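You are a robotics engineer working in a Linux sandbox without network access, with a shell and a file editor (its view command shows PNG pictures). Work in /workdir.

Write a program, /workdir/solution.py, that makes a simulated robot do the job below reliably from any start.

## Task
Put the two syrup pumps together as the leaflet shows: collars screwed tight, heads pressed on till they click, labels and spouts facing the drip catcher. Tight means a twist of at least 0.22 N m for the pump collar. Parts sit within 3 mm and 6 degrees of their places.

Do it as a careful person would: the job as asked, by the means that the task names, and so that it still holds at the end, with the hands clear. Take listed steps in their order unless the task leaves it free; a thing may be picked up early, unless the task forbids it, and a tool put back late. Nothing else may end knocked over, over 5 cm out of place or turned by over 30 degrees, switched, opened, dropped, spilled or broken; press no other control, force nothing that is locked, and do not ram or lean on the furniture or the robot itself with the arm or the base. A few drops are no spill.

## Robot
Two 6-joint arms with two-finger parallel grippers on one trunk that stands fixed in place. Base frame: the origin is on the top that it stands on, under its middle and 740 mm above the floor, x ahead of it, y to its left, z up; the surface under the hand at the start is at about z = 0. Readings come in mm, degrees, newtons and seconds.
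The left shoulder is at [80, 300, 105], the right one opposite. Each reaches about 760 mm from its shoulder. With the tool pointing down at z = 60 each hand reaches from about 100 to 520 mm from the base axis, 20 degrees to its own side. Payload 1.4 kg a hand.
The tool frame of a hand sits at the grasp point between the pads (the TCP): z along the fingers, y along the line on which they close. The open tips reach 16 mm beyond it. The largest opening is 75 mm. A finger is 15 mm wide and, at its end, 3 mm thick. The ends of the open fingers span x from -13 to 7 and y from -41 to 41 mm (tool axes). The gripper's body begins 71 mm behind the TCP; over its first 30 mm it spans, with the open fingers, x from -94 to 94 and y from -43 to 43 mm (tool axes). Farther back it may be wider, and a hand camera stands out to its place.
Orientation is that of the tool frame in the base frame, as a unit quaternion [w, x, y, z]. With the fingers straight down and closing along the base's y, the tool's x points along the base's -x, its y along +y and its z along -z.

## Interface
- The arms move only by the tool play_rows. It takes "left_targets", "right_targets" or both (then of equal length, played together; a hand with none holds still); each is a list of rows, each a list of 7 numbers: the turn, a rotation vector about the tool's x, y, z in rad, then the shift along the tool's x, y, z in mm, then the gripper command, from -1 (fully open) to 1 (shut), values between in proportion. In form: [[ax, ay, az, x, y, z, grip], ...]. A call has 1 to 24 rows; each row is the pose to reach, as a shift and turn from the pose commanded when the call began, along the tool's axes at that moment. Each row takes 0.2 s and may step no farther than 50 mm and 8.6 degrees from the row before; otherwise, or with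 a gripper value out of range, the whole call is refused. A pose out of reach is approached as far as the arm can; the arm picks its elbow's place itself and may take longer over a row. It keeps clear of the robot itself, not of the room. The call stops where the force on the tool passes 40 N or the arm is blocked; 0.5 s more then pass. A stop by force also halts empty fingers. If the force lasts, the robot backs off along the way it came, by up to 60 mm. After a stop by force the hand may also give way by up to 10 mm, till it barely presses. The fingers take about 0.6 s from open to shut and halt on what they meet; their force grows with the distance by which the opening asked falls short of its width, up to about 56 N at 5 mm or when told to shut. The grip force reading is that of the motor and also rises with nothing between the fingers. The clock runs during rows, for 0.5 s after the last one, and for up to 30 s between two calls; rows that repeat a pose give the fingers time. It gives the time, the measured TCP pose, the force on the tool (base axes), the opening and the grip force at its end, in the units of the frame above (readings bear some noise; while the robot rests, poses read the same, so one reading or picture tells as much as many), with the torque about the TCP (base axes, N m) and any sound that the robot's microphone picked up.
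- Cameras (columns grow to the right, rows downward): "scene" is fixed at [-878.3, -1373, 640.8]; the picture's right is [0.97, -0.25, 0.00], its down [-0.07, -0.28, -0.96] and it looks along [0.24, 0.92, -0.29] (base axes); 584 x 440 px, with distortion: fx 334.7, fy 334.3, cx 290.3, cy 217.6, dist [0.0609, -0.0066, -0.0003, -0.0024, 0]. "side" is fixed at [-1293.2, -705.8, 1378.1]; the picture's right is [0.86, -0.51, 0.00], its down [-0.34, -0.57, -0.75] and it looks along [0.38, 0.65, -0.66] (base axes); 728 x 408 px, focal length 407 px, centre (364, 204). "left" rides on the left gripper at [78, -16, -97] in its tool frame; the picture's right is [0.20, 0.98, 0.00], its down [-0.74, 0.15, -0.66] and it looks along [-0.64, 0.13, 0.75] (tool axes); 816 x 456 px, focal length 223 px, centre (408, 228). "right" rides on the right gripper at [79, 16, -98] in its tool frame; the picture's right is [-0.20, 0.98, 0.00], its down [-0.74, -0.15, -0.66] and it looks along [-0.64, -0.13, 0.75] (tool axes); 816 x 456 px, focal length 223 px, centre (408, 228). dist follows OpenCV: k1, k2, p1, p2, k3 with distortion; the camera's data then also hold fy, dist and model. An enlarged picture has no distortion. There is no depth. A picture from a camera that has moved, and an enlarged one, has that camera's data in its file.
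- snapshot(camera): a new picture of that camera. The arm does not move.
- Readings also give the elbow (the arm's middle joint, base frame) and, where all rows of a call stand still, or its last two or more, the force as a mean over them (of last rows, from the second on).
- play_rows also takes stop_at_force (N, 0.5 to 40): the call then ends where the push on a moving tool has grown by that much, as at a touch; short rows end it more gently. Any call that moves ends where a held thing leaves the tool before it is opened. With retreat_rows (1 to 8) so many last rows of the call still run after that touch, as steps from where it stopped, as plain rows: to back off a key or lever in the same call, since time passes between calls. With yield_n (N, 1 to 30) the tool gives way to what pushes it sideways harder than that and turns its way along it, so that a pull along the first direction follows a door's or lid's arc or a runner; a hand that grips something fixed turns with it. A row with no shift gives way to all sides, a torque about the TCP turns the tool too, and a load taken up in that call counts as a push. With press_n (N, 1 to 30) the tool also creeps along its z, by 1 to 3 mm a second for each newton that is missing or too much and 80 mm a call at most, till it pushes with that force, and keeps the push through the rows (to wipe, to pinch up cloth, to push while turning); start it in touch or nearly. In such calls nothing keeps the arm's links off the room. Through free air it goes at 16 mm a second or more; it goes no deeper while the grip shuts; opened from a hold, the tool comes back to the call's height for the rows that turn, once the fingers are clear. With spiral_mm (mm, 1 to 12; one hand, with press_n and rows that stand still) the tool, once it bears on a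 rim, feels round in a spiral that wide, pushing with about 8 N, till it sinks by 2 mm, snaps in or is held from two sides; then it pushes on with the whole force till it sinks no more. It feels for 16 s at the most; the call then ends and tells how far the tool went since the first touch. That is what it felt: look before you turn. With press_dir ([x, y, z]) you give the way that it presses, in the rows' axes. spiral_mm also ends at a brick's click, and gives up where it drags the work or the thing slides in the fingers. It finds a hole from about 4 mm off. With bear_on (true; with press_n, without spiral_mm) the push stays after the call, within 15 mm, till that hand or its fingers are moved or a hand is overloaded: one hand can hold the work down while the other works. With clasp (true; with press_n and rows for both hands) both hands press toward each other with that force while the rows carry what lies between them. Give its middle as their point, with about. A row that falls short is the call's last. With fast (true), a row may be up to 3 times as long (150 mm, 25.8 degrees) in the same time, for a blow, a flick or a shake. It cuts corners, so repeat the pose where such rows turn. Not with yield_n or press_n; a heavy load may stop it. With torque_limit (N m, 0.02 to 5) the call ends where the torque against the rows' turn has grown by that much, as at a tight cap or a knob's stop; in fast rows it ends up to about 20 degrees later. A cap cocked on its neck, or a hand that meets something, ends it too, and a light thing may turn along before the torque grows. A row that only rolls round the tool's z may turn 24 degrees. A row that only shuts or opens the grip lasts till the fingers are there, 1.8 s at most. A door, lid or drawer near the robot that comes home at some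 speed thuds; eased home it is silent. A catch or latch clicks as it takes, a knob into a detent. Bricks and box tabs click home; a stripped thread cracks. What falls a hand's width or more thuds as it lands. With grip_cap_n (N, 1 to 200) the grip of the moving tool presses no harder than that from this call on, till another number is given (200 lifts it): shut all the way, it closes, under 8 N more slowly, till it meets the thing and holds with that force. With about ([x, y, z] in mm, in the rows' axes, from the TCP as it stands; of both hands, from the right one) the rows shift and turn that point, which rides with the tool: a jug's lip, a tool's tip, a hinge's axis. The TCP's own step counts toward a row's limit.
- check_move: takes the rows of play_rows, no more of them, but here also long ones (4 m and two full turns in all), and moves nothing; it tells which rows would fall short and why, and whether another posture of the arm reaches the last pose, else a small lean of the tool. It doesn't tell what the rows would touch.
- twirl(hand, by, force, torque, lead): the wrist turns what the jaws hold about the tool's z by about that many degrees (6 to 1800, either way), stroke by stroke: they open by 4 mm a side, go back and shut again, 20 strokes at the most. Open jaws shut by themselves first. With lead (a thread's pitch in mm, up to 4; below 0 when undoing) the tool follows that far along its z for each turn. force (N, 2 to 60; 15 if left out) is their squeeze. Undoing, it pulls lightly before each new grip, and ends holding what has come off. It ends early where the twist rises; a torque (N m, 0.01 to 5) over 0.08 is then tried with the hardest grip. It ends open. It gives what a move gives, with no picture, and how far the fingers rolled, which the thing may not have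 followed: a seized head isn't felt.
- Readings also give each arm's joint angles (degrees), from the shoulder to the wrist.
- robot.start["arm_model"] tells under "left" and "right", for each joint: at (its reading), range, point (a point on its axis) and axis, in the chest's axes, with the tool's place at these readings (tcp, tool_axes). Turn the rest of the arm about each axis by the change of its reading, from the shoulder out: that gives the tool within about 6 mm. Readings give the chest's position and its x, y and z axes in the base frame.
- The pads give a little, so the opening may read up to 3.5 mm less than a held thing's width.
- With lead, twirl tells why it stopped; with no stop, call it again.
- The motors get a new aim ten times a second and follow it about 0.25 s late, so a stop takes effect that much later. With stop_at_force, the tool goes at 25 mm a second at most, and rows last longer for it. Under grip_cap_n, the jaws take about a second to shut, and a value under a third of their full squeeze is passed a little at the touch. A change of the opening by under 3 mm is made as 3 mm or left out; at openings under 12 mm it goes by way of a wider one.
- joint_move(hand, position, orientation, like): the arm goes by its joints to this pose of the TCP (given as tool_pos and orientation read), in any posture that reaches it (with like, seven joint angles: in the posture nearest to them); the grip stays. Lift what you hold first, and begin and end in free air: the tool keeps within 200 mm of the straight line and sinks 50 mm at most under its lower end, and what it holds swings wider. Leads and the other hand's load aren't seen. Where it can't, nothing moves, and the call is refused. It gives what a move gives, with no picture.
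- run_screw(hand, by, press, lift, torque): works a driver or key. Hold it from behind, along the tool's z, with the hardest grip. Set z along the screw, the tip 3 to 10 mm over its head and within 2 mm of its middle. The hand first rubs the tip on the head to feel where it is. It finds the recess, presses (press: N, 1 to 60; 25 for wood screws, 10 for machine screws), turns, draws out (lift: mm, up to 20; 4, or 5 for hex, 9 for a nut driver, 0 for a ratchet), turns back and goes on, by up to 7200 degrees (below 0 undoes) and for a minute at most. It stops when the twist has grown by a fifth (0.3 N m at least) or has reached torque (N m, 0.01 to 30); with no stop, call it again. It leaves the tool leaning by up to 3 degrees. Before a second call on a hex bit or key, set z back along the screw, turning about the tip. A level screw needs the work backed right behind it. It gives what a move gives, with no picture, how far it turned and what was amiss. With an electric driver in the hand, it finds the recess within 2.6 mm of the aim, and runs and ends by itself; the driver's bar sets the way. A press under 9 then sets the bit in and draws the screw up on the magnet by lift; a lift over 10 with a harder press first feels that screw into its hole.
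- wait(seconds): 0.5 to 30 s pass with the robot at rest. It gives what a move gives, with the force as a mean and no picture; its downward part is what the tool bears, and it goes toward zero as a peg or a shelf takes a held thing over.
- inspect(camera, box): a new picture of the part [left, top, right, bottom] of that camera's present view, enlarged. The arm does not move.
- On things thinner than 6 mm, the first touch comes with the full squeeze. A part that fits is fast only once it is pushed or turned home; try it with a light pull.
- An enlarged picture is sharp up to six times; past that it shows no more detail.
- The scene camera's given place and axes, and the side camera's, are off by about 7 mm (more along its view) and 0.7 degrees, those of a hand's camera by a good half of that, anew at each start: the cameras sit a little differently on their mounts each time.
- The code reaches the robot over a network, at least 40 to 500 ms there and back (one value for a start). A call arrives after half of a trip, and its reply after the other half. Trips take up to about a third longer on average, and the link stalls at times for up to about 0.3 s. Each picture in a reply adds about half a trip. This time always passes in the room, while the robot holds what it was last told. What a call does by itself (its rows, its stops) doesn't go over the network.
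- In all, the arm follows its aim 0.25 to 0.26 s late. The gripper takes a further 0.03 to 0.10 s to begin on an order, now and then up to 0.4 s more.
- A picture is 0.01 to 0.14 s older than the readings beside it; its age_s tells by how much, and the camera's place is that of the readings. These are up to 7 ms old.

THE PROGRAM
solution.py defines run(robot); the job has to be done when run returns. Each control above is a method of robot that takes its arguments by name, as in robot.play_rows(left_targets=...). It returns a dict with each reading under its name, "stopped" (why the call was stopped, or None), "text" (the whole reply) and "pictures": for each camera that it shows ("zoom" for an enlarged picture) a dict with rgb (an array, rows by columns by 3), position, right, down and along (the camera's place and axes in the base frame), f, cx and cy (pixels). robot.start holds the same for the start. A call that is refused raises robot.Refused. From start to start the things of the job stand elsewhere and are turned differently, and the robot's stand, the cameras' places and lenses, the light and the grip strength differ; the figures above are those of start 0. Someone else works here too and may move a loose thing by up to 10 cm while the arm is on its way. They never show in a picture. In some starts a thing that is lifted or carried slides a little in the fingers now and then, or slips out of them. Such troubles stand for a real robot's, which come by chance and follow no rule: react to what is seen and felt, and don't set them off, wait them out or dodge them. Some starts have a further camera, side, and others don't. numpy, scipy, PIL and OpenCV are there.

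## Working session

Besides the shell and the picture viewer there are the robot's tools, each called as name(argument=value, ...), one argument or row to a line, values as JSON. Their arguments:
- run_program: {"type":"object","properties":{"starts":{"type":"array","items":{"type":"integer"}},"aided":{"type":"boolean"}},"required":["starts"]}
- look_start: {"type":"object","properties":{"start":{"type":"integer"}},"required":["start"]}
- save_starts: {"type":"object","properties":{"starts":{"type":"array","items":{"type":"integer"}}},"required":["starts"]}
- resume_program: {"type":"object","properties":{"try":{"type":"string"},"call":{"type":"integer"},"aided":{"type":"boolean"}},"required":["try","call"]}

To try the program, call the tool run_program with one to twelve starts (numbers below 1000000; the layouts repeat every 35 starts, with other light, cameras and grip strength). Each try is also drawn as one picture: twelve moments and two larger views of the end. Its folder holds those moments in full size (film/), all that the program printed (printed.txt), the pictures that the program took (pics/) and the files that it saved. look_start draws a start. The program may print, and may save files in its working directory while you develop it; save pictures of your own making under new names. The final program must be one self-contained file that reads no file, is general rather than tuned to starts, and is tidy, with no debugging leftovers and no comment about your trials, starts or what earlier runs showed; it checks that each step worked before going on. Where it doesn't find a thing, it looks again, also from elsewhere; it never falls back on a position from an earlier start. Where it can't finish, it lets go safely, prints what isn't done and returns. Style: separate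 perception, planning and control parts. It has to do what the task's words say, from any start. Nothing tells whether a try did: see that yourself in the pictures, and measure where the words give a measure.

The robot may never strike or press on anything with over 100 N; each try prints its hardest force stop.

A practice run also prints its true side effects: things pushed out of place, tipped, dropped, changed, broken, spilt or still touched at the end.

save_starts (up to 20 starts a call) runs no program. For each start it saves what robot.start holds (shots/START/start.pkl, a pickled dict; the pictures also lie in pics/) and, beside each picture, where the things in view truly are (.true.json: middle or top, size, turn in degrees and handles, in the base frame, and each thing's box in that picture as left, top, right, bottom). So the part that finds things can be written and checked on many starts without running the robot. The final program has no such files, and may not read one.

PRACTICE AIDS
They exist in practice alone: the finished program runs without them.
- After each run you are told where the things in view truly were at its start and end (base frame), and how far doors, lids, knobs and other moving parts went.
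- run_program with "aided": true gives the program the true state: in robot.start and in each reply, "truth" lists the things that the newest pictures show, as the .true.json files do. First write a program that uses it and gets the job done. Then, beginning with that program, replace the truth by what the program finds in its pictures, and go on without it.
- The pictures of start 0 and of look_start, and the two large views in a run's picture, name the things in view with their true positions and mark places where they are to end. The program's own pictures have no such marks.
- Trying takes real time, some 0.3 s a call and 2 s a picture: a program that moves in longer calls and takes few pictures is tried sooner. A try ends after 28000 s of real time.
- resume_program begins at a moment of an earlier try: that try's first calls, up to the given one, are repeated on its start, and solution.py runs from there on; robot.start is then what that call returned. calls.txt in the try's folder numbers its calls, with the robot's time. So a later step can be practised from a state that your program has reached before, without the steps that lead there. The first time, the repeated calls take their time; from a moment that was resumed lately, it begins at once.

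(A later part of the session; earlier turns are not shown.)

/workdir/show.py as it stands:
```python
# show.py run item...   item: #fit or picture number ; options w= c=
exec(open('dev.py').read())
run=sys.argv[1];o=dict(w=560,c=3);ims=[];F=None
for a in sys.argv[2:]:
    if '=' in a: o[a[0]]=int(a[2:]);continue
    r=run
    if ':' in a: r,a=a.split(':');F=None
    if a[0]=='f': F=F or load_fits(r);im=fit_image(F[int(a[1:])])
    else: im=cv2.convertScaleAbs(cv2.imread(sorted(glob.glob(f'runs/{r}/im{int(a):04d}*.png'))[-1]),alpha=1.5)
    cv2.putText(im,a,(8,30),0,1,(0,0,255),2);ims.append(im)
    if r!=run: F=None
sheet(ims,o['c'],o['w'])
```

run_program(
  starts=[147,148,149,151,152,153,154,155],
)

```text
start 147: the program ran to its end; ended at 215 s after 105 calls; force stops 0; side effects: none; picture: runs/037_start147/film.png
truly, at the start (base frame, mm): syrup stand middle [318.0, 121.0, 24.0], turned 3.0 degrees; drip catcher middle [147.0, 103.0, 9.0], turned -108.0 degrees; brown sugar jar middle [424.0, 516.0, 67.0], turned 58.0 degrees; pump barrel middle [410.0, 394.0, 11.0], turned -151.0 degrees; pump spring middle [467.0, 129.0, 15.0], turned -90.0 degrees; pump plunger middle [295.0, 352.0, 46.0], turned -90.0 degrees; honey jar middle [374.0, -17.0, 67.0], turned 62.0 degrees; pump barrel middle [610.0, -75.0, 11.0], turned -82.0 degrees; pump collar middle [145.0, 320.0, 16.0], turned 12.0 degrees; pump head middle [175.0, 515.0, 14.0], turned -1.0 degrees; pump collar middle [494.0, -217.0, 16.0], turned 145.0 degrees; pump head middle [257.0, -6.0, 14.0], turned -23.0 degrees; rice box cover middle [413.0, -400.0, 18.0], turned -90.0 degrees; parts drainer middle [295.0, 380.0, 24.0], turned -90.0 degrees; long divider middle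 [281.0, -400.0, 24.0], turned -90.0 degrees; leaflet middle [595.0, 303.0, 133.0], turned -89.0 degrees
truly, at the end (base frame, mm): syrup stand middle [318.0, 121.0, 24.0], turned 3.0 degrees; drip catcher middle [318.0, 90.0, 17.0], turned -177.0 degrees; brown sugar jar middle [424.0, 516.0, 67.0], turned 58.0 degrees; pump barrel middle [410.0, 394.0, 11.0], turned -151.0 degrees; pump plunger middle [295.0, 352.0, 46.0], turned -90.0 degrees; honey jar middle [374.0, -19.0, 67.0], turned 62.0 degrees; pump barrel middle [610.0, -75.0, 11.0], turned -82.0 degrees; pump collar middle [145.0, 320.0, 16.0], turned 12.0 degrees; pump head middle [175.0, 515.0, 14.0], turned -1.0 degrees; pump collar middle [494.0, -217.0, 16.0], turned 145.0 degrees; pump head middle [257.0, -6.0, 14.0], turned -23.0 degrees; parts drainer middle [281.0, -142.0, 24.0], turned -94.0 degrees; parts drainer middle [295.0, 380.0, 24.0], turned -90.0 degrees; leaflet middle [595.0, 303.0, 133.0], turned -89.0 degrees
Setback: the catcher lies otherwise than planned for.
Both pumps are assembled.

start 148: the program ran to its end; ended at 259 s after 140 calls; force stops 0; side effects: none; picture: runs/037_start148/film.png
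truly, at the start (base frame, mm): syrup stand middle [391.0, 204.0, 24.0], turned -96.0 degrees; drip catcher middle [234.0, 172.0, 9.0], turned 70.0 degrees; brown sugar jar middle [389.0, 465.0, 67.0], turned -141.0 degrees; pump barrel middle [175.0, 494.0, 19.0], turned 118.0 degrees; pump spring middle [378.0, 379.0, 15.0], turned 140.0 degrees; pump plunger middle [225.0, 411.0, 46.0], turned -75.0 degrees; honey jar middle [492.0, 2.0, 67.0], turned 104.0 degrees; pump barrel middle [341.0, -139.0, 15.0], turned -45.0 degrees; pump spring middle [410.0, 45.0, 15.0], turned -160.0 degrees; pump plunger middle [295.0, -42.0, 46.0], turned -90.0 degrees; pump collar middle [394.0, 563.0, 16.0], turned -20.0 degrees; pump head middle [472.0, 501.0, 14.0], turned -11.0 degrees; pump collar middle [545.0, -148.0, 16.0], turned 92.0 degrees; pump head middle [116.0, 33.0, 14.0], turned 116.0 degrees; rice box cover middle [413.0, -350.0, 18.0], turned -90.0 degrees; parts drainer middle [218.0, 438.0, 24.0], turned -75.0 degrees
truly, at the end (base frame, mm): syrup stand middle [391.0, 204.0, 24.0], turned -96.0 degrees; drip catcher middle [360.0, 208.0, 17.0], turned -97.0 degrees; brown sugar jar middle [389.0, 465.0, 67.0], turned -141.0 degrees; pump barrel middle [175.0, 494.0, 19.0], turned 118.0 degrees; pump spring middle [378.0, 379.0, 15.0], turned 140.0 degrees; pump plunger middle [225.0, 411.0, 46.0], turned -75.0 degrees; honey jar middle [492.0, 2.0, 67.0], turned 104.0 degrees; pump barrel middle [341.0, -139.0, 15.0], turned -45.0 degrees; pump spring middle [410.0, 45.0, 15.0], turned -160.0 degrees; pump plunger middle [295.0, -42.0, 46.0], turned -90.0 degrees; pump collar middle [394.0, 563.0, 16.0], turned -20.0 degrees; pump head middle [472.0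, 501.0, 14.0], turned -11.0 degrees; pump collar middle [545.0, -148.0, 16.0], turned 92.0 degrees; pump head middle [116.0, 33.0, 14.0], turned 116.0 degrees; parts drainer middle [218.0, 438.0, 24.0], turned -75.0 degrees; leaflet middle [613.0, 389.0, 133.0], turned -90.0 degrees
Both pumps are assembled.

start 149: the program ran to its end; ended at 228 s after 120 calls; force stops 0; side effects: none; picture: runs/037_start149/film.png
truly, at the start (base frame, mm): syrup stand middle [408.0, 6.0, 24.0], turned -90.0 degrees; drip catcher middle [202.0, -86.0, 9.0], turned -1.0 degrees; brown sugar jar middle [374.0, 172.0, 67.0], turned 90.0 degrees; pump barrel middle [217.0, 44.0, 11.0], turned 82.0 degrees; honey jar middle [562.0, -174.0, 67.0], turned 170.0 degrees; pump barrel middle [192.0, -258.0, 11.0], turned -77.0 degrees; pump spring middle [508.0, -398.0, 15.0], turned -87.0 degrees; pump plunger middle [332.0, -250.0, 46.0], turned -103.0 degrees; pump collar middle [238.0, 402.0, 16.0], turned 123.0 degrees; pump head middle [387.0, 316.0, 14.0], turned 109.0 degrees; pump collar middle [472.0, -225.0, 16.0], turned -137.0 degrees; pump head middle [199.0, -169.0, 14.0], turned -123.0 degrees; parts drainer middle [326.0, -278.0, 24.0], turned -103.0 degrees; parts drainer middle [285.0, 240.0, 24.0], turned -88.0 degrees; leaflet middle [608.0, 176.0, 133.0], turned -90.0 degrees; rice box cover middle [413.0, -550.0, 18.0], turned -90.0 degrees
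truly, at the end (base frame, mm): syrup stand middle [408.0, 6.0, 24.0], turned -90.0 degrees; drip catcher middle [377.0, 6.0, 17.0], turned -90.0 degrees; brown sugar jar middle [374.0, 172.0, 67.0], turned 90.0 degrees; pump barrel middle [217.0, 44.0, 11.0], turned 82.0 degrees; pump spring middle [94.0, 170.0, 15.0], turned 150.0 degrees; pump plunger middle [286.0, 212.0, 46.0], turned -88.0 degrees; honey jar middle [562.0, -174.0, 67.0], turned 170.0 degrees; pump barrel middle [192.0, -258.0, 11.0], turned -77.0 degrees; pump spring middle [508.0, -398.0, 15.0], turned -87.0 degrees; pump plunger middle [332.0, -250.0, 46.0], turned -103.0 degrees; pump collar middle [238.0, 402.0, 16.0], turned 123.0 degrees; pump head middle [387.0, 316.0, 14.0], turned 109.0 degrees; pump collar middle [472.0, -225.0, 16.0], turned -137.0 degrees; parts drainer middle [326.0, -278.0, 24.0], turned -103.0 degrees; parts drainer middle [285.0, 240.0, 24.0], turned -88.0 degrees; leaflet middle [608.0, 176.0, 133.0], turned -90.0 degrees
Setback: the catcher isn't where it was.
Both pumps are assembled.

start 151: the program ran to its end; ended at 240 s after 130 calls; force stops 0; side effects: none; picture: runs/037_start151/film.png
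truly, at the start (base frame, mm): syrup stand middle [369.0, 181.0, 24.0], turned 11.0 degrees; drip catcher middle [155.0, 141.0, 9.0], turned 2.0 degrees; brown sugar jar middle [139.0, 435.0, 67.0], turned 150.0 degrees; pump barrel middle [449.0, 542.0, 11.0], turned -145.0 degrees; pump spring middle [295.0, 302.0, 15.0], turned -90.0 degrees; pump plunger middle [310.0, 443.0, 46.0], turned -91.0 degrees; honey jar middle [529.0, -146.0, 67.0], turned 69.0 degrees; pump barrel middle [572.0, -5.0, 11.0], turned -106.0 degrees; pump spring middle [431.0, -138.0, 15.0], turned -73.0 degrees; pump collar middle [390.0, 521.0, 16.0], turned 106.0 degrees; pump head middle [190.0, 256.0, 14.0], turned 66.0 degrees; pump collar middle [144.0, -42.0, 16.0], turned 95.0 degrees; pump head middle [145.0, 57.0, 14.0], turned 172.0 degrees; rice box cover middle [413.0, -350.0, 18.0], turned -90.0 degrees; long divider middle [281.0, -350.0, 24.0], turned -90.0 degrees; short divider middle [245.0, -350.0, 24.0], turned -90.0 degrees
truly, at the end (base frame, mm): syrup stand middle [369.0, 181.0, 24.0], turned 11.0 degrees; drip catcher middle [375.0, 152.0, 17.0], turned 11.0 degrees; brown sugar jar middle [139.0, 435.0, 67.0], turned 150.0 degrees; pump barrel middle [449.0, 542.0, 11.0], turned -145.0 degrees; pump spring middle [295.0, 302.0, 15.0], turned -90.0 degrees; pump plunger middle [310.0, 443.0, 46.0], turned -91.0 degrees; honey jar middle [529.0, -146.0, 67.0], turned 69.0 degrees; pump barrel middle [572.0, -5.0, 11.0], turned -106.0 degrees; pump collar middle [390.0, 521.0, 16.0], turned 106.0 degrees; pump head middle [190.0, 256.0, 14.0], turned 66.0 degrees; pump collar middle [144.0, -42.0, 16.0], turned 95.0 degrees; pump head middle [145.0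, 57.0, 14.0], turned 172.0 degrees; parts drainer middle [294.0, -67.0, 24.0], turned -98.0 degrees; leaflet middle [604.0, 380.0, 133.0], turned -90.0 degrees; parts drainer middle [310.0, 471.0, 24.0], turned -91.0 degrees; rice box cover middle [413.0, -350.0, 18.0], turned -90.0 degrees
Both pumps are assembled.

start 152: the program ran to its end; ended at 274 s after 158 calls; force stops 0; side effects: none; picture: runs/037_start152/film.png
truly, at the start (base frame, mm): syrup stand middle [370.0, 101.0, 24.0], turned -91.0 degrees; drip catcher middle [182.0, 93.0, 9.0], turned -17.0 degrees; brown sugar jar middle [322.0, 333.0, 67.0], turned -141.0 degrees; pump barrel middle [368.0, 484.0, 11.0], turned 75.0 degrees; honey jar middle [113.0, -51.0, 67.0], turned -162.0 degrees; pump barrel middle [439.0, -143.0, 11.0], turned 5.0 degrees; pump plunger middle [242.0, -60.0, 46.0], turned -91.0 degrees; pump collar middle [364.0, 407.0, 16.0], turned -94.0 degrees; pump head middle [378.0, 230.0, 14.0], turned 81.0 degrees; pump collar middle [550.0, -269.0, 16.0], turned 48.0 degrees; pump head middle [117.0, -163.0, 14.0], turned 117.0 degrees; leaflet middle [551.0, 237.0, 133.0], turned -90.0 degrees; rice box cover middle [363.0, -450.0, 18.0], turned -90.0 degrees; parts drainer middle [213.0, 299.0, 24.0], turned -92.0 degrees; long divider middle [231.0, -450.0, 24.0], turned -90.0 degrees; short divider middle [195.0, -450.0, 24.0], turned -90.0 degrees
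truly, at the end (base frame, mm): syrup stand middle [370.0, 101.0, 24.0], turned -91.0 degrees; drip catcher middle [340.0, 103.0, 17.0], turned -91.0 degrees; brown sugar jar middle [322.0, 333.0, 67.0], turned -141.0 degrees; pump barrel middle [368.0, 484.0, 11.0], turned 75.0 degrees; pump spring middle [136.0, 173.0, 15.0], turned 168.0 degrees; honey jar middle [113.0, -51.0, 67.0], turned -162.0 degrees; pump barrel middle [439.0, -143.0, 11.0], turned 5.0 degrees; pump plunger middle [242.0, -60.0, 46.0], turned -91.0 degrees; pump collar middle [364.0, 407.0, 16.0], turned -94.0 degrees; pump head middle [378.0, 230.0, 14.0], turned 81.0 degrees; pump collar middle [550.0, -269.0, 16.0], turned 48.0 degrees; pump head middle [117.0, -163.0, 14.0], turned 117.0 degrees; parts drainer middle [213.0, 299.0, 24.0], turned -92.0 degrees; leaflet middle [551.0, 237.0, 133.0], turned -90.0 degrees; parts drainer middle [241.0, -88.0, 24.0], turned -91.0 degrees; tea strainer middle [740.0, 137.0, 20.0], turned -180.0 degrees
Setback: the catcher lies otherwise than planned for.
Both pumps are assembled.

start 153: the program ran to its end; ended at 283 s after 166 calls; force stops 0; side effects: none; picture: runs/037_start153/film.png
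truly, at the start (base frame, mm): syrup stand middle [416.0, 0.0, 24.0], turned -90.0 degrees; drip catcher middle [250.0, 5.0, 9.0], turned -105.0 degrees; brown sugar jar middle [417.0, 343.0, 67.0], turned -171.0 degrees; pump barrel middle [350.0, 195.0, 15.0], turned -133.0 degrees; pump spring middle [351.0, 116.0, 15.0], turned 133.0 degrees; pump plunger middle [295.0, 202.0, 46.0], turned -90.0 degrees; honey jar middle [468.0, -199.0, 67.0], turned -9.0 degrees; pump barrel middle [517.0, -339.0, 17.0], turned 22.0 degrees; pump spring middle [374.0, -159.0, 15.0], turned 102.0 degrees; pump plunger middle [258.0, -247.0, 46.0], turned -79.0 degrees; pump collar middle [73.0, 139.0, 16.0], turned 172.0 degrees; pump head middle [190.0, 163.0, 14.0], turned -104.0 degrees; pump collar middle [387.0, -300.0, 16.0], turned 109.0 degrees; pump head middle [267.0, -385.0, 22.0], turned 61.0 degrees; parts drainer middle [295.0, 230.0, 24.0], turned -90.0 degrees; parts drainer middle [263.0, -275.0, 24.0], turned -79.0 degrees
truly, at the end (base frame, mm): syrup stand middle [416.0, 0.0, 24.0], turned -90.0 degrees; drip catcher middle [385.0, -1.0, 17.0], turned -90.0 degrees; brown sugar jar middle [417.0, 343.0, 67.0], turned -171.0 degrees; pump barrel middle [350.0, 195.0, 15.0], turned -133.0 degrees; pump plunger middle [295.0, 202.0, 46.0], turned -90.0 degrees; honey jar middle [468.0, -199.0, 67.0], turned -9.0 degrees; pump barrel middle [517.0, -339.0, 17.0], turned 22.0 degrees; pump plunger middle [258.0, -247.0, 46.0], turned -79.0 degrees; pump collar middle [73.0, 139.0, 16.0], turned 172.0 degrees; pump collar middle [387.0, -300.0, 16.0], turned 109.0 degrees; pump head middle [267.0, -385.0, 22.0], turned 61.0 degrees; parts drainer middle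 [263.0, -275.0, 24.0], turned -79.0 degrees; parts drainer middle [295.0, 230.0, 24.0], turned -90.0 degrees; leaflet middle [608.0, 151.0, 133.0], turned -90.0 degrees; teapot lid middle [795.0, -38.0, 16.0], turned -180.0 degrees; tea strainer middle [790.0, 37.0, 20.0], turned -180.0 degrees
Setback: the catcher lies otherwise than planned for.
Setback: the catcher lies otherwise than planned for.
Both pumps are assembled.

start 154: the program ran to its end; ended at 193 s after 104 calls; force stops 0; side effects: none; picture: runs/037_start154/film.png
truly, at the start (base frame, mm): syrup stand middle [403.0, 154.0, 24.0], turned -98.0 degrees; drip catcher middle [266.0, 165.0, 9.0], turned -87.0 degrees; brown sugar jar middle [172.0, 374.0, 67.0], turned 78.0 degrees; pump barrel middle [260.0, 446.0, 20.0], turned -135.0 degrees; pump spring middle [411.0, 345.0, 15.0], turned 71.0 degrees; pump plunger middle [295.0, 352.0, 46.0], turned -90.0 degrees; honey jar middle [426.0, -82.0, 67.0], turned -37.0 degrees; pump barrel middle [585.0, -134.0, 11.0], turned -153.0 degrees; pump spring middle [463.0, -13.0, 15.0], turned -94.0 degrees; pump plunger middle [310.0, -99.0, 46.0], turned -83.0 degrees; pump collar middle [428.0, 420.0, 16.0], turned -16.0 degrees; pump head middle [174.0, 81.0, 14.0], turned 1.0 degrees; pump collar middle [109.0, -147.0, 16.0], turned 78.0 degrees; pump head middle [179.0, -10.0, 14.0], turned -12.0 degrees; rice box cover middle [413.0, -400.0, 18.0], turned -90.0 degrees; parts drainer middle [295.0, 380.0, 24.0], turned -90.0 degrees
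truly, at the end (base frame, mm): syrup stand middle [403.0, 154.0, 24.0], turned -98.0 degrees; drip catcher middle [372.0, 159.0, 17.0], turned -98.0 degrees; brown sugar jar middle [172.0, 374.0, 67.0], turned 78.0 degrees; pump barrel middle [260.0, 446.0, 20.0], turned -135.0 degrees; pump spring middle [411.0, 345.0, 15.0], turned 71.0 degrees; pump plunger middle [295.0, 352.0, 46.0], turned -90.0 degrees; honey jar middle [426.0, -82.0, 67.0], turned -37.0 degrees; pump barrel middle [585.0, -134.0, 11.0], turned -153.0 degrees; pump spring middle [463.0, -13.0, 15.0], turned -94.0 degrees; pump plunger middle [310.0, -99.0, 46.0], turned -83.0 degrees; pump collar middle [428.0, 420.0, 16.0], turned -16.0 degrees; pump head middle [174.0, 81.0, 14.0], turned 1.0 degrees; pump collar middle [109.0, -147.0, 16.0], turned 78.0 degrees; pump head middle [179.0, -10.0, 14.0], turned -12.0 degrees; parts drainer middle [295.0, 380.0, 24.0], turned -90.0 degrees; parts drainer middle [313.0, -127.0, 24.0], turned -83.0 degrees
Both pumps are assembled.

start 155: the program ran to its end; ended at 206 s after 99 calls; force stops 0; side effects: none; picture: runs/037_start155/film.png
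truly, at the start (base frame, mm): syrup stand middle [411.0, 4.0, 24.0], turned -92.0 degrees; drip catcher middle [146.0, -89.0, 9.0], turned 71.0 degrees; brown sugar jar middle [395.0, 384.0, 67.0], turned -173.0 degrees; pump barrel middle [393.0, 222.0, 11.0], turned -107.0 degrees; pump spring middle [412.0, 130.0, 15.0], turned -178.0 degrees; honey jar middle [578.0, -128.0, 67.0], turned -111.0 degrees; pump barrel middle [305.0, -122.0, 11.0], turned -90.0 degrees; pump spring middle [466.0, -185.0, 15.0], turned -135.0 degrees; pump collar middle [442.0, 300.0, 16.0], turned 97.0 degrees; pump head middle [263.0, -7.0, 14.0], turned 147.0 degrees; pump collar middle [450.0, -320.0, 16.0], turned 180.0 degrees; pump head middle [416.0, -166.0, 14.0], turned -176.0 degrees; parts drainer middle [271.0, -288.0, 24.0], turned -88.0 degrees; parts drainer middle [229.0, 204.0, 24.0], turned -117.0 degrees; leaflet middle [608.0, 170.0, 133.0], turned -91.0 degrees; rice box cover middle [413.0, -550.0, 18.0], turned -90.0 degrees
truly, at the end (base frame, mm): syrup stand middle [411.0, 4.0, 24.0], turned -92.0 degrees; drip catcher middle [380.0, 6.0, 17.0], turned 88.0 degrees; brown sugar jar middle [395.0, 384.0, 67.0], turned -173.0 degrees; pump barrel middle [393.0, 222.0, 11.0], turned -107.0 degrees; honey jar middle [578.0, -128.0, 67.0], turned -111.0 degrees; pump barrel middle [305.0, -122.0, 11.0], turned -90.0 degrees; pump spring middle [466.0, -185.0, 15.0], turned -135.0 degrees; pump collar middle [442.0, 300.0, 16.0], turned 97.0 degrees; pump head middle [263.0, -7.0, 14.0], turned 147.0 degrees; pump collar middle [450.0, -320.0, 16.0], turned 180.0 degrees; pump head middle [416.0, -166.0, 14.0], turned -176.0 degrees; parts drainer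 middle [271.0, -288.0, 24.0], turned -88.0 degrees; parts drainer middle [229.0, 204.0, 24.0], turned -117.0 degrees; leaflet middle [608.0, 170.0, 133.0], turned -91.0 degrees; short divider middle [209.0, -550.0, 24.0], turned -90.0 degrees; short divider middle [245.0, -550.0, 24.0], turned -90.0 degrees
Both pumps are assembled.
```

```bash
cd /workdir && for s in 147 148 149 151 152 153 154 155; do echo == $s; grep "catcher\|OFFSET" runs/037_start$s/notes.txt | grep -v "held\|File\|self\.\|STEP\|raise\|run_path\|bring(" | cut -c1-125; done
```

```text
== 147
40 t87 found catcher s1.28 lean 0 at [144.4 103.6   9.2]
40 t87 catcher at -171.3 22.8 top 16.8 yaw 69.5
40 t87 OFFSET -30
40 t87 move catcher right tilt 30 final True
44 t125 #0 measure catcher s0.41 n192 d[-0.1  0.  -0.2 -5.   1.8 -1. ] at [139.4 105.4  -1. ]
44 t125 #1 measure catcher s0.43 n192 d[ 0.7 -0.1  0.1 -2.7  8.6 -1.3] at [141.7 112.4  -1.3]
44 t125 #2 RIVAL catcher s0.82 n204 d[-0.3  0.1 -0.1 15.7 67.4 -0.7] at [160.1 171.   -0.7]
44 t125 catcher at -151.9 89.2 top 15.9 yaw 69.4
44 t125 move catcher right tilt 40 final True
47 t130 #3 measure catcher s0.72 n191 d[-0.  -0.   0.  -0.4 -0.9 -0.6] at [159.7 170.1  -1.3]
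50 t134 #4 measure catcher s0.74 n191 d[ 0.1 -0.   0.1 -0.   0.4  0.1] at [159.7 170.5  -1.2]
77 t172 catcher at 0.0 -19.1 top 31.1 yaw -0.0
104 t213 #12 measure catcher s0.72 n168 d[-1.4  0.   0.3 -0.7  0.4  0. ] at [315.8  90.6   7.2]
105 t213 #13 measure catcher s0.43 n185 d[ 2.5 -0.9 -0.9  1.5 -2.8 -1.6] at [319.2  68.7  12. ]
105 t213 #14 measure catcher s0.59 n197 d[ 2.8 -1.7 -1.6  2.1 12.3  2.5] at [319.9  83.9  16.1]
105 t213 catcher at -0.7 0.5 top 25.2 yaw 0.3
== 148
40 t84 found catcher s1.14 lean 0 at [226.2 171.3  10. ]
40 t84 catcher at 49.4 -121.3 top 17.2 yaw 166.3
40 t84 OFFSET 17
40 t84 move catcher left tilt 10 final True
43 t121 #0 measure catcher s0.79 n191 d[ 0.   0.   0.4 -0.  -0.6  0.4] at [226.1 170.8   0.4]
46 t124 #1 measure catcher s0.76 n191 d[-0.   0.1 -0.   0.  -0.3 -0.4] at [226.1 170.5   0. ]
77 t167 catcher at -0.1 -18.9 top 31.9 yaw 0.0
105 t207 #9 measure catcher s0.61 n184 d[-2.9  0.9 -1.4  1.2 -0.9  2.3] at [354.3 203.6  11.4]
105 t207 #10 RIVAL catcher s0.68 n201 d[ -2.6   0.5  -1.1  -3.5 -35.    3.6] at [349.7 169.6  12.7]
106 t207 #11 measure catcher s0.49 n189 d[-2.2  3.5 -0.9  9.5 -1.8  0.5] at [343.1 205.2  16.7]
106 t207 #12 measure catcher s0.54 n190 d[-2.  -2.3 -0.4  9.6 -1.2  6.2] at [344.  205.9  22.4]
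106 t207 #13 RIVAL catcher s0.64 n208 d[ -2.8  -5.6  -0.6  11.4 -25.    3.7] at [346.2 181.9  19.9]
106 t207 catcher at 35.1 0.8 top 31.7 yaw -1.1
139 t257 #16 measure catcher s0.57 n280 d[ 0.9  2.   0.4  1.6  0.2 -0.4] at [353.9 205.5   7.8]
139 t257 #17 measure catcher s0.38 n257 d[ 4.8  9.6  3.3 -4.7  0.9 -2.7] at [346.6 206.7   5.6]
140 t257 #18 measure catcher s0.39 n224 d[ 2.7  2.6 -0.1 -2.3  1.2 -2.5] at [346.4 171.    9.9]
140 t257 #19 measure catcher s0.34 n206 d[-0.6 -8.1 -1.3 -0.9 -0.9 -1.2] at [349.3 168.4  11.3]
140 t257 #20 RIVAL catcher s0.54 n200 d[ 2.9 -0.3  0.4  5.  27.6 -5.7] at [354.1 197.4   6.6]
140 t257 catcher at -0.4 1.6 top 25.9 yaw 0.3
== 149
40 t81 found catcher s1.19 lean 0 at [184.3 -87.   13. ]
40 t81 catcher at 94.5 -173.8 top 17.2 yaw 89.1
40 t81 OFFSET -6
40 t81 move catcher right tilt 10 final True
43 t117 #0 measure catcher s0.72 n193 d[ 0.1  0.2 -0.3  0.5  0.8  0.8] at [184.9 -86.2   0.8]
46 t121 #1 measure catcher s0.14 n192 d[-0.   0.1  0.7 -0.1  1.4 -0. ] at [184.8 -84.7   0.8]
46 t121 #2 measure catcher s0.20 n192 d[ 0.   0.9  0.9 -2.8  2.6 -1.9] at [181.9 -83.5  -1.1]
46 t121 #3 RIVAL catcher s0.27 n206 d[ 0.4  0.   0.6 36.   1.9  0. ] at [220.9 -84.3   0.8]
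55 t134 found catcher s1.27 lean 1 at [219.8 -31.    8.5]
57 t138 #4 measure catcher s0.61 n268 d[ 0.2 -0.2 -0.   0.5 -0.3  0.5] at [220.3 -31.1   0.8]
57 t138 catcher at 38.4 -138.4 top 18.6 yaw 89.6
57 t138 move catcher left tilt 10 final True
62 t152 #5 measure catcher s0.70 n191 d[-0.2 -0.   0.1 -0.5  0.3  2.1] at [219.8 -30.8   2.9]
65 t155 #6 measure catcher s0.68 n191 d[-0.2  0.2 -0.  -0.3 -0.2 -0.4] at [219.5 -31.    2.5]
91 t188 catcher at 0.1 -19.1 top 31.5 yaw -0.0
119 t227 #14 measure catcher s0.68 n215 d[-0.2  1.7 -0.1  1.2 -0.2 -0.4] at [360.1   4.5  10.2]
120 t227 #15 measure catcher s0.62 n206 d[ 0.2 -2.   0.4  9.   0.1  1.9] at [349.    4.1  19.3]
120 t227 catcher at 0.2 1.2 top 25.1 yaw -0.1
== 151
40 t81 found catcher s1.08 lean 0 at [158.5 145.3   8.5]
40 t81 catcher at -217.9 34.7 top 17.3 yaw -9.8
40 t81 OFFSET 7
40 t81 move catcher left tilt 10 final True
43 t117 #0 measure catcher s0.81 n224 d[-0.1 -0.   0.1  1.3  0.4  0.3] at [159.8 145.8   0.3]
46 t120 #1 measure catcher s0.81 n210 d[-0.1 -0.2 -0.1 -0.  -0.3 -0.4] at [159.8 145.4  -0.1]
76 t159 catcher at 0.0 -19.1 top 31.2 yaw -0.0
105 t199 #9 measure catcher s0.64 n206 d[-0.8 -2.4  0.  -1.7  2.   2.7] at [377.8 159.3  11.2]
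105 t199 #10 RIVAL catcher s0.78 n215 d[-1.  -2.3  0.   4.8  3.2  3.5] at [384.4 160.4  12. ]
106 t199 #11 measure catcher s0.45 n278 d[0.9 0.2 0.1 1.9 7.2 2.8] at [384.9 145.4  18.1]
106 t199 #12 measure catcher s0.64 n267 d[-1.  -2.4  0.2 -5.5 21.2 -4.1] at [377.9 159.2  11.2]
106 t199 catcher at 5.4 2.1 top 31.4 yaw 0.1
129 t239 #15 measure catcher s0.82 n170 d[-1.6 -0.6 -0.2 -0.2  1.5  0.9] at [379.3 157.8   9.2]
130 t239 #16 measure catcher s0.81 n170 d[-0.9  1.7 -0.4 -5.1 -2.3 -2.2] at [379.3 157.7   9.4]
130 t239 catcher at 0.2 1.5 top 26.4 yaw -0.2
== 152
40 t78 found catcher s1.18 lean 0 at [183.8  90.3   9.2]
40 t78 catcher at 11.4 -157.2 top 17.6 yaw -105.8
40 t78 OFFSET 7
40 t78 move catcher left tilt 10 final True
43 t114 #0 measure catcher s0.78 n192 d[-0.1  0.   0.1 -0.  -0.3 -0.1] at [183.8  90.   -0.1]
45 t116 #1 measure catcher s0.72 n192 d[-0.1 -0.  -0.  -0.  -0.  -0.3] at [183.7  90.   -0.4]
77 t154 catcher at 0.1 -19.0 top 31.5 yaw 180.0
105 t191 #9 measure catcher s0.56 n209 d[-3.7 -3.2 -1.6 -2.5  1.1  1.1] at [338.6  98.5   8.2]
105 t191 #10 measure catcher s0.61 n238 d[-1.4 -0.9 -1.1  1.9  2.6 -0.4] at [342.7 100.4   6.6]
106 t191 #11 measure catcher s0.47 n241 d[-3.  -4.4  1.2  8.4 -3.6  3.8] at [329.9  94.6  17.6]
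106 t191 #12 measure catcher s0.50 n241 d[-5.1 -3.6 -2.2 10.9  5.4  4.3] at [332.2 103.3  18.2]
106 t191 #13 RIVAL catcher s0.65 n244 d[-2.5  6.3 -1.  18.4 73.8  1.3] at [338.3 172.1  15.3]
106 t191 catcher at -74.4 -2.8 top 39.0 yaw 179.0
106 t191 move catcher left tilt 0 final True
109 t199 #14 measure catcher s0.31 n194 d[-0.1  0.   0.4  5.9  0.7 -3.5] at [344.1 172.8  11.8]
109 t199 #15 measure catcher s0.27 n202 d[0.2 0.  0.5 7.3 6.  0.1] at [345.6 178.2  15.3]
109 t199 #16 RIVAL catcher s0.60 n147 d[  0.8   0.1   1.2   4.2 -75.5   0.9] at [342.5  96.7  16.1]
109 t199 catcher at 1.0 2.8 top 38.6 yaw -179.8
132 t236 #19 measure catcher s0.59 n204 d[-2.5 -0.3 -0.2  2.7  0.5  1.7] at [343.4  99.2   9.4]
132 t236 #20 measure catcher s0.58 n202 d[-4.9 -2.6 -1.5 -2.7  0.8  4. ] at [338.4  99.2  11.7]
133 t236 #21 measure catcher s0.52 n215 d[ 2.  -1.9  0.  -3.1 -1.3  0.7] at [339.9  95.6  17. ]
133 t236 #22 measure catcher s0.58 n193 d[ -3.3 -17.2  -0.7 -10.5   2.    1.5] at [334.7  98.1  18. ]
133 t236 #23 RIVAL catcher s0.66 n215 d[-0.5 -5.1  0.2 -1.3 -3.5 -4.6] at [342.2  93.   11.7]
133 t236 catcher at 5.8 1.8 top 32.0 yaw -179.8
157 t273 #26 measure catcher s0.67 n215 d[ 0.1  1.6 -0.1  1.8  0.7 -0.3] at [342.5  98.6   7.3]
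158 t273 #27 measure catcher s0.61 n215 d[ 1.9 -0.4 -0.5 -0.2  5.  -3.3] at [342.   98.1   9. ]
158 t273 catcher at -0.7 1.7 top 25.0 yaw -0.1
== 153
40 t77 found catcher s1.19 lean 0 at [253.   10.    9.2]
40 t77 catcher at -5.1 -133.3 top 17.3 yaw 165.2
40 t77 OFFSET -10
40 t77 move catcher left tilt 10 final True
43 t113 #0 measure catcher s0.79 n191 d[-0.1  0.1 -0.  -0.2 -0.   1.1] at [252.8  10.    1.1]
46 t116 #1 measure catcher s0.76 n191 d[-0.1  0.1 -0.  -0.1  0.1  0. ] at [252.7  10.1   1.1]
77 t151 catcher at 0.1 -19.0 top 31.8 yaw 180.0
107 t197 #9 measure catcher s0.53 n209 d[ 0.7  0.8 -0.5  3.2 -3.4  0.5] at [390.1   3.3   7.9]
107 t197 #10 measure catcher s0.49 n224 d[ 5.5 -8.5  2.3 -8.   1.1 -0. ] at [380.1   8.5   7.4]
108 t197 #11 measure catcher s0.47 n233 d[ 0.9 -2.2 -0.3  4.2  2.2  4.8] at [372.8   9.1  21.3]
108 t197 #12 measure catcher s0.61 n224 d[  4.  -10.8   1.5   4.6  -4.8   2.4] at [374.4   2.6  19. ]
108 t197 catcher at 4.4 -14.1 top 45.7 yaw -178.1
108 t197 move catcher right tilt 20 final True
111 t202 #13 measure catcher s0.50 n297 d[ 0.3  1.7 -1.8  4.7 -3.5  1. ] at [379.   -0.9  20. ]
111 t202 #14 measure catcher s0.46 n232 d[-3.1  3.2 -4.7  8.7  8.9 -0.8] at [382.7  11.   18.2]
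111 t202 #15 RIVAL catcher s0.65 n236 d[ -1.1   1.2  -1.3   7.  -75.2  -3.3] at [381.3 -72.8  15.6]
111 t202 catcher at 79.6 -8.4 top 40.7 yaw -179.5
111 t202 move catcher right tilt 10 final True
114 t206 #16 measure catcher s0.37 n191 d[ 1.7  0.5  0.3  0.9 -1.8  0.1] at [382.1 -74.3  15.7]
114 t206 #17 measure catcher s0.35 n228 d[ 0.8  0.7 -0.1  3.4 -5.4  1.2] at [384.6 -78.   16.9]
114 t206 #18 RIVAL catcher s0.70 n306 d[ 0.9  9.9  1.5  2.9 80.9  5.1] at [382.8   8.3  20.6]
114 t206 catcher at -1.2 -4.2 top 42.9 yaw -178.6
137 t238 #21 measure catcher s0.50 n198 d[-0.8  3.9 -1.9  1.7  2.3  2. ] at [388.1   8.4   9. ]
137 t238 #22 measure catcher s0.57 n215 d[ 2.   5.   0.2 -0.   9.   3.9] at [386.3  15.5  10.9]
138 t238 #23 measure catcher s0.56 n216 d[-0.4  3.9  0.2 -0.1  3.4 -4.4] at [382.   10.8  16.5]
138 t238 #24 measure catcher s0.56 n213 d[  1.6 -13.8   0.8  -9.3  -0.2  -5. ] at [375.3   7.5  16.1]
138 t238 catcher at -9.0 0.2 top 33.4 yaw 0.1
165 t282 #27 measure catcher s0.69 n215 d[ 0.1  1.4  0.   0.9 -0.8  0.1] at [387.8   7.    9.1]
166 t282 #28 measure catcher s0.52 n174 d[-1.9 -5.4 -0.2 -1.6 -3.2 -1.1] at [385.4  12.6  10.4]
166 t282 #29 measure catcher s0.49 n194 d[-2.  10.5  0.2 -4.  -5.9 -4.1] at [380.7   9.9   7.7]
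166 t282 #30 RIVAL catcher s0.69 n215 d[-2.1 -3.4 -0.2  1.1 -8.7 -2.4] at [387.7   7.    9.2]
166 t282 catcher at 0.8 0.9 top 25.4 yaw 0.0
== 154
40 t80 found catcher s1.23 lean 0 at [263.2 163.5   9.8]
40 t80 catcher at 8.5 -104.8 top 16.4 yaw -169.5
40 t80 OFFSET 0
40 t80 move catcher left tilt 10 final True
43 t116 #0 measure catcher s0.77 n192 d[ 0.2  0.   0.  -0.6 -0.9 -0.1] at [262.5 162.6  -0.1]
46 t119 #1 measure catcher s0.73 n191 d[0.  0.  0.1 0.1 0.2 0. ] at [262.6 162.9  -0.1]
76 t155 catcher at 0.1 -18.9 top 31.7 yaw 180.0
103 t192 #9 measure catcher s0.70 n215 d[-0.   0.3 -0.1  0.6 -0.1 -0.1] at [369.5 156.2   8.2]
104 t192 #10 measure catcher s0.62 n214 d[-0.7 -1.6 -0.2 10.5  2.1  1.7] at [360.6 161.4  17. ]
104 t192 catcher at -0.0 0.6 top 24.5 yaw -0.1
== 155
40 t84 found catcher s1.17 lean 0 at [154.7 -91.3   5.6]
40 t84 catcher at 103.8 -230.9 top 18.1 yaw 163.2
40 t84 OFFSET 0
40 t84 move catcher right tilt 10 final True
43 t120 #0 measure catcher s0.78 n190 d[-0.   0.  -0.1  0.5 -0.4  0.2] at [155.2 -91.8   0.2]
46 t124 #1 measure catcher s0.74 n190 d[ 0.   0.  -0.1  0.3  0.   0. ] at [155.5 -91.7   0.2]
69 t155 catcher at -0.1 -19.1 top 31.4 yaw -180.0
98 t204 #9 measure catcher s0.68 n224 d[-0.1  1.8 -0.2  1.1  0.7  0. ] at [390.8   3.    6.7]
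99 t204 #10 measure catcher s0.58 n209 d[ 2.  -3.7  1.4  7.8  3.3  1.1] at [378.    3.8  16. ]
99 t204 #11 measure catcher s0.57 n208 d[ 2.6 -5.9  1.7  9.6  6.9 -0.5] at [380.1   7.4  14.4]
99 t204 catcher at -0.7 1.1 top 25.5 yaw -0.2
```

```bash
cd /workdir && OMP_NUM_THREADS=1 python3 show.py 037_start152 f10 f13 f23 037_start153:f12 037_start153:f15 037_start153:f22 037_start148:f16 037_start154:f9 037_start155:f9 w=640 c=3
```

```text
(no output)
```

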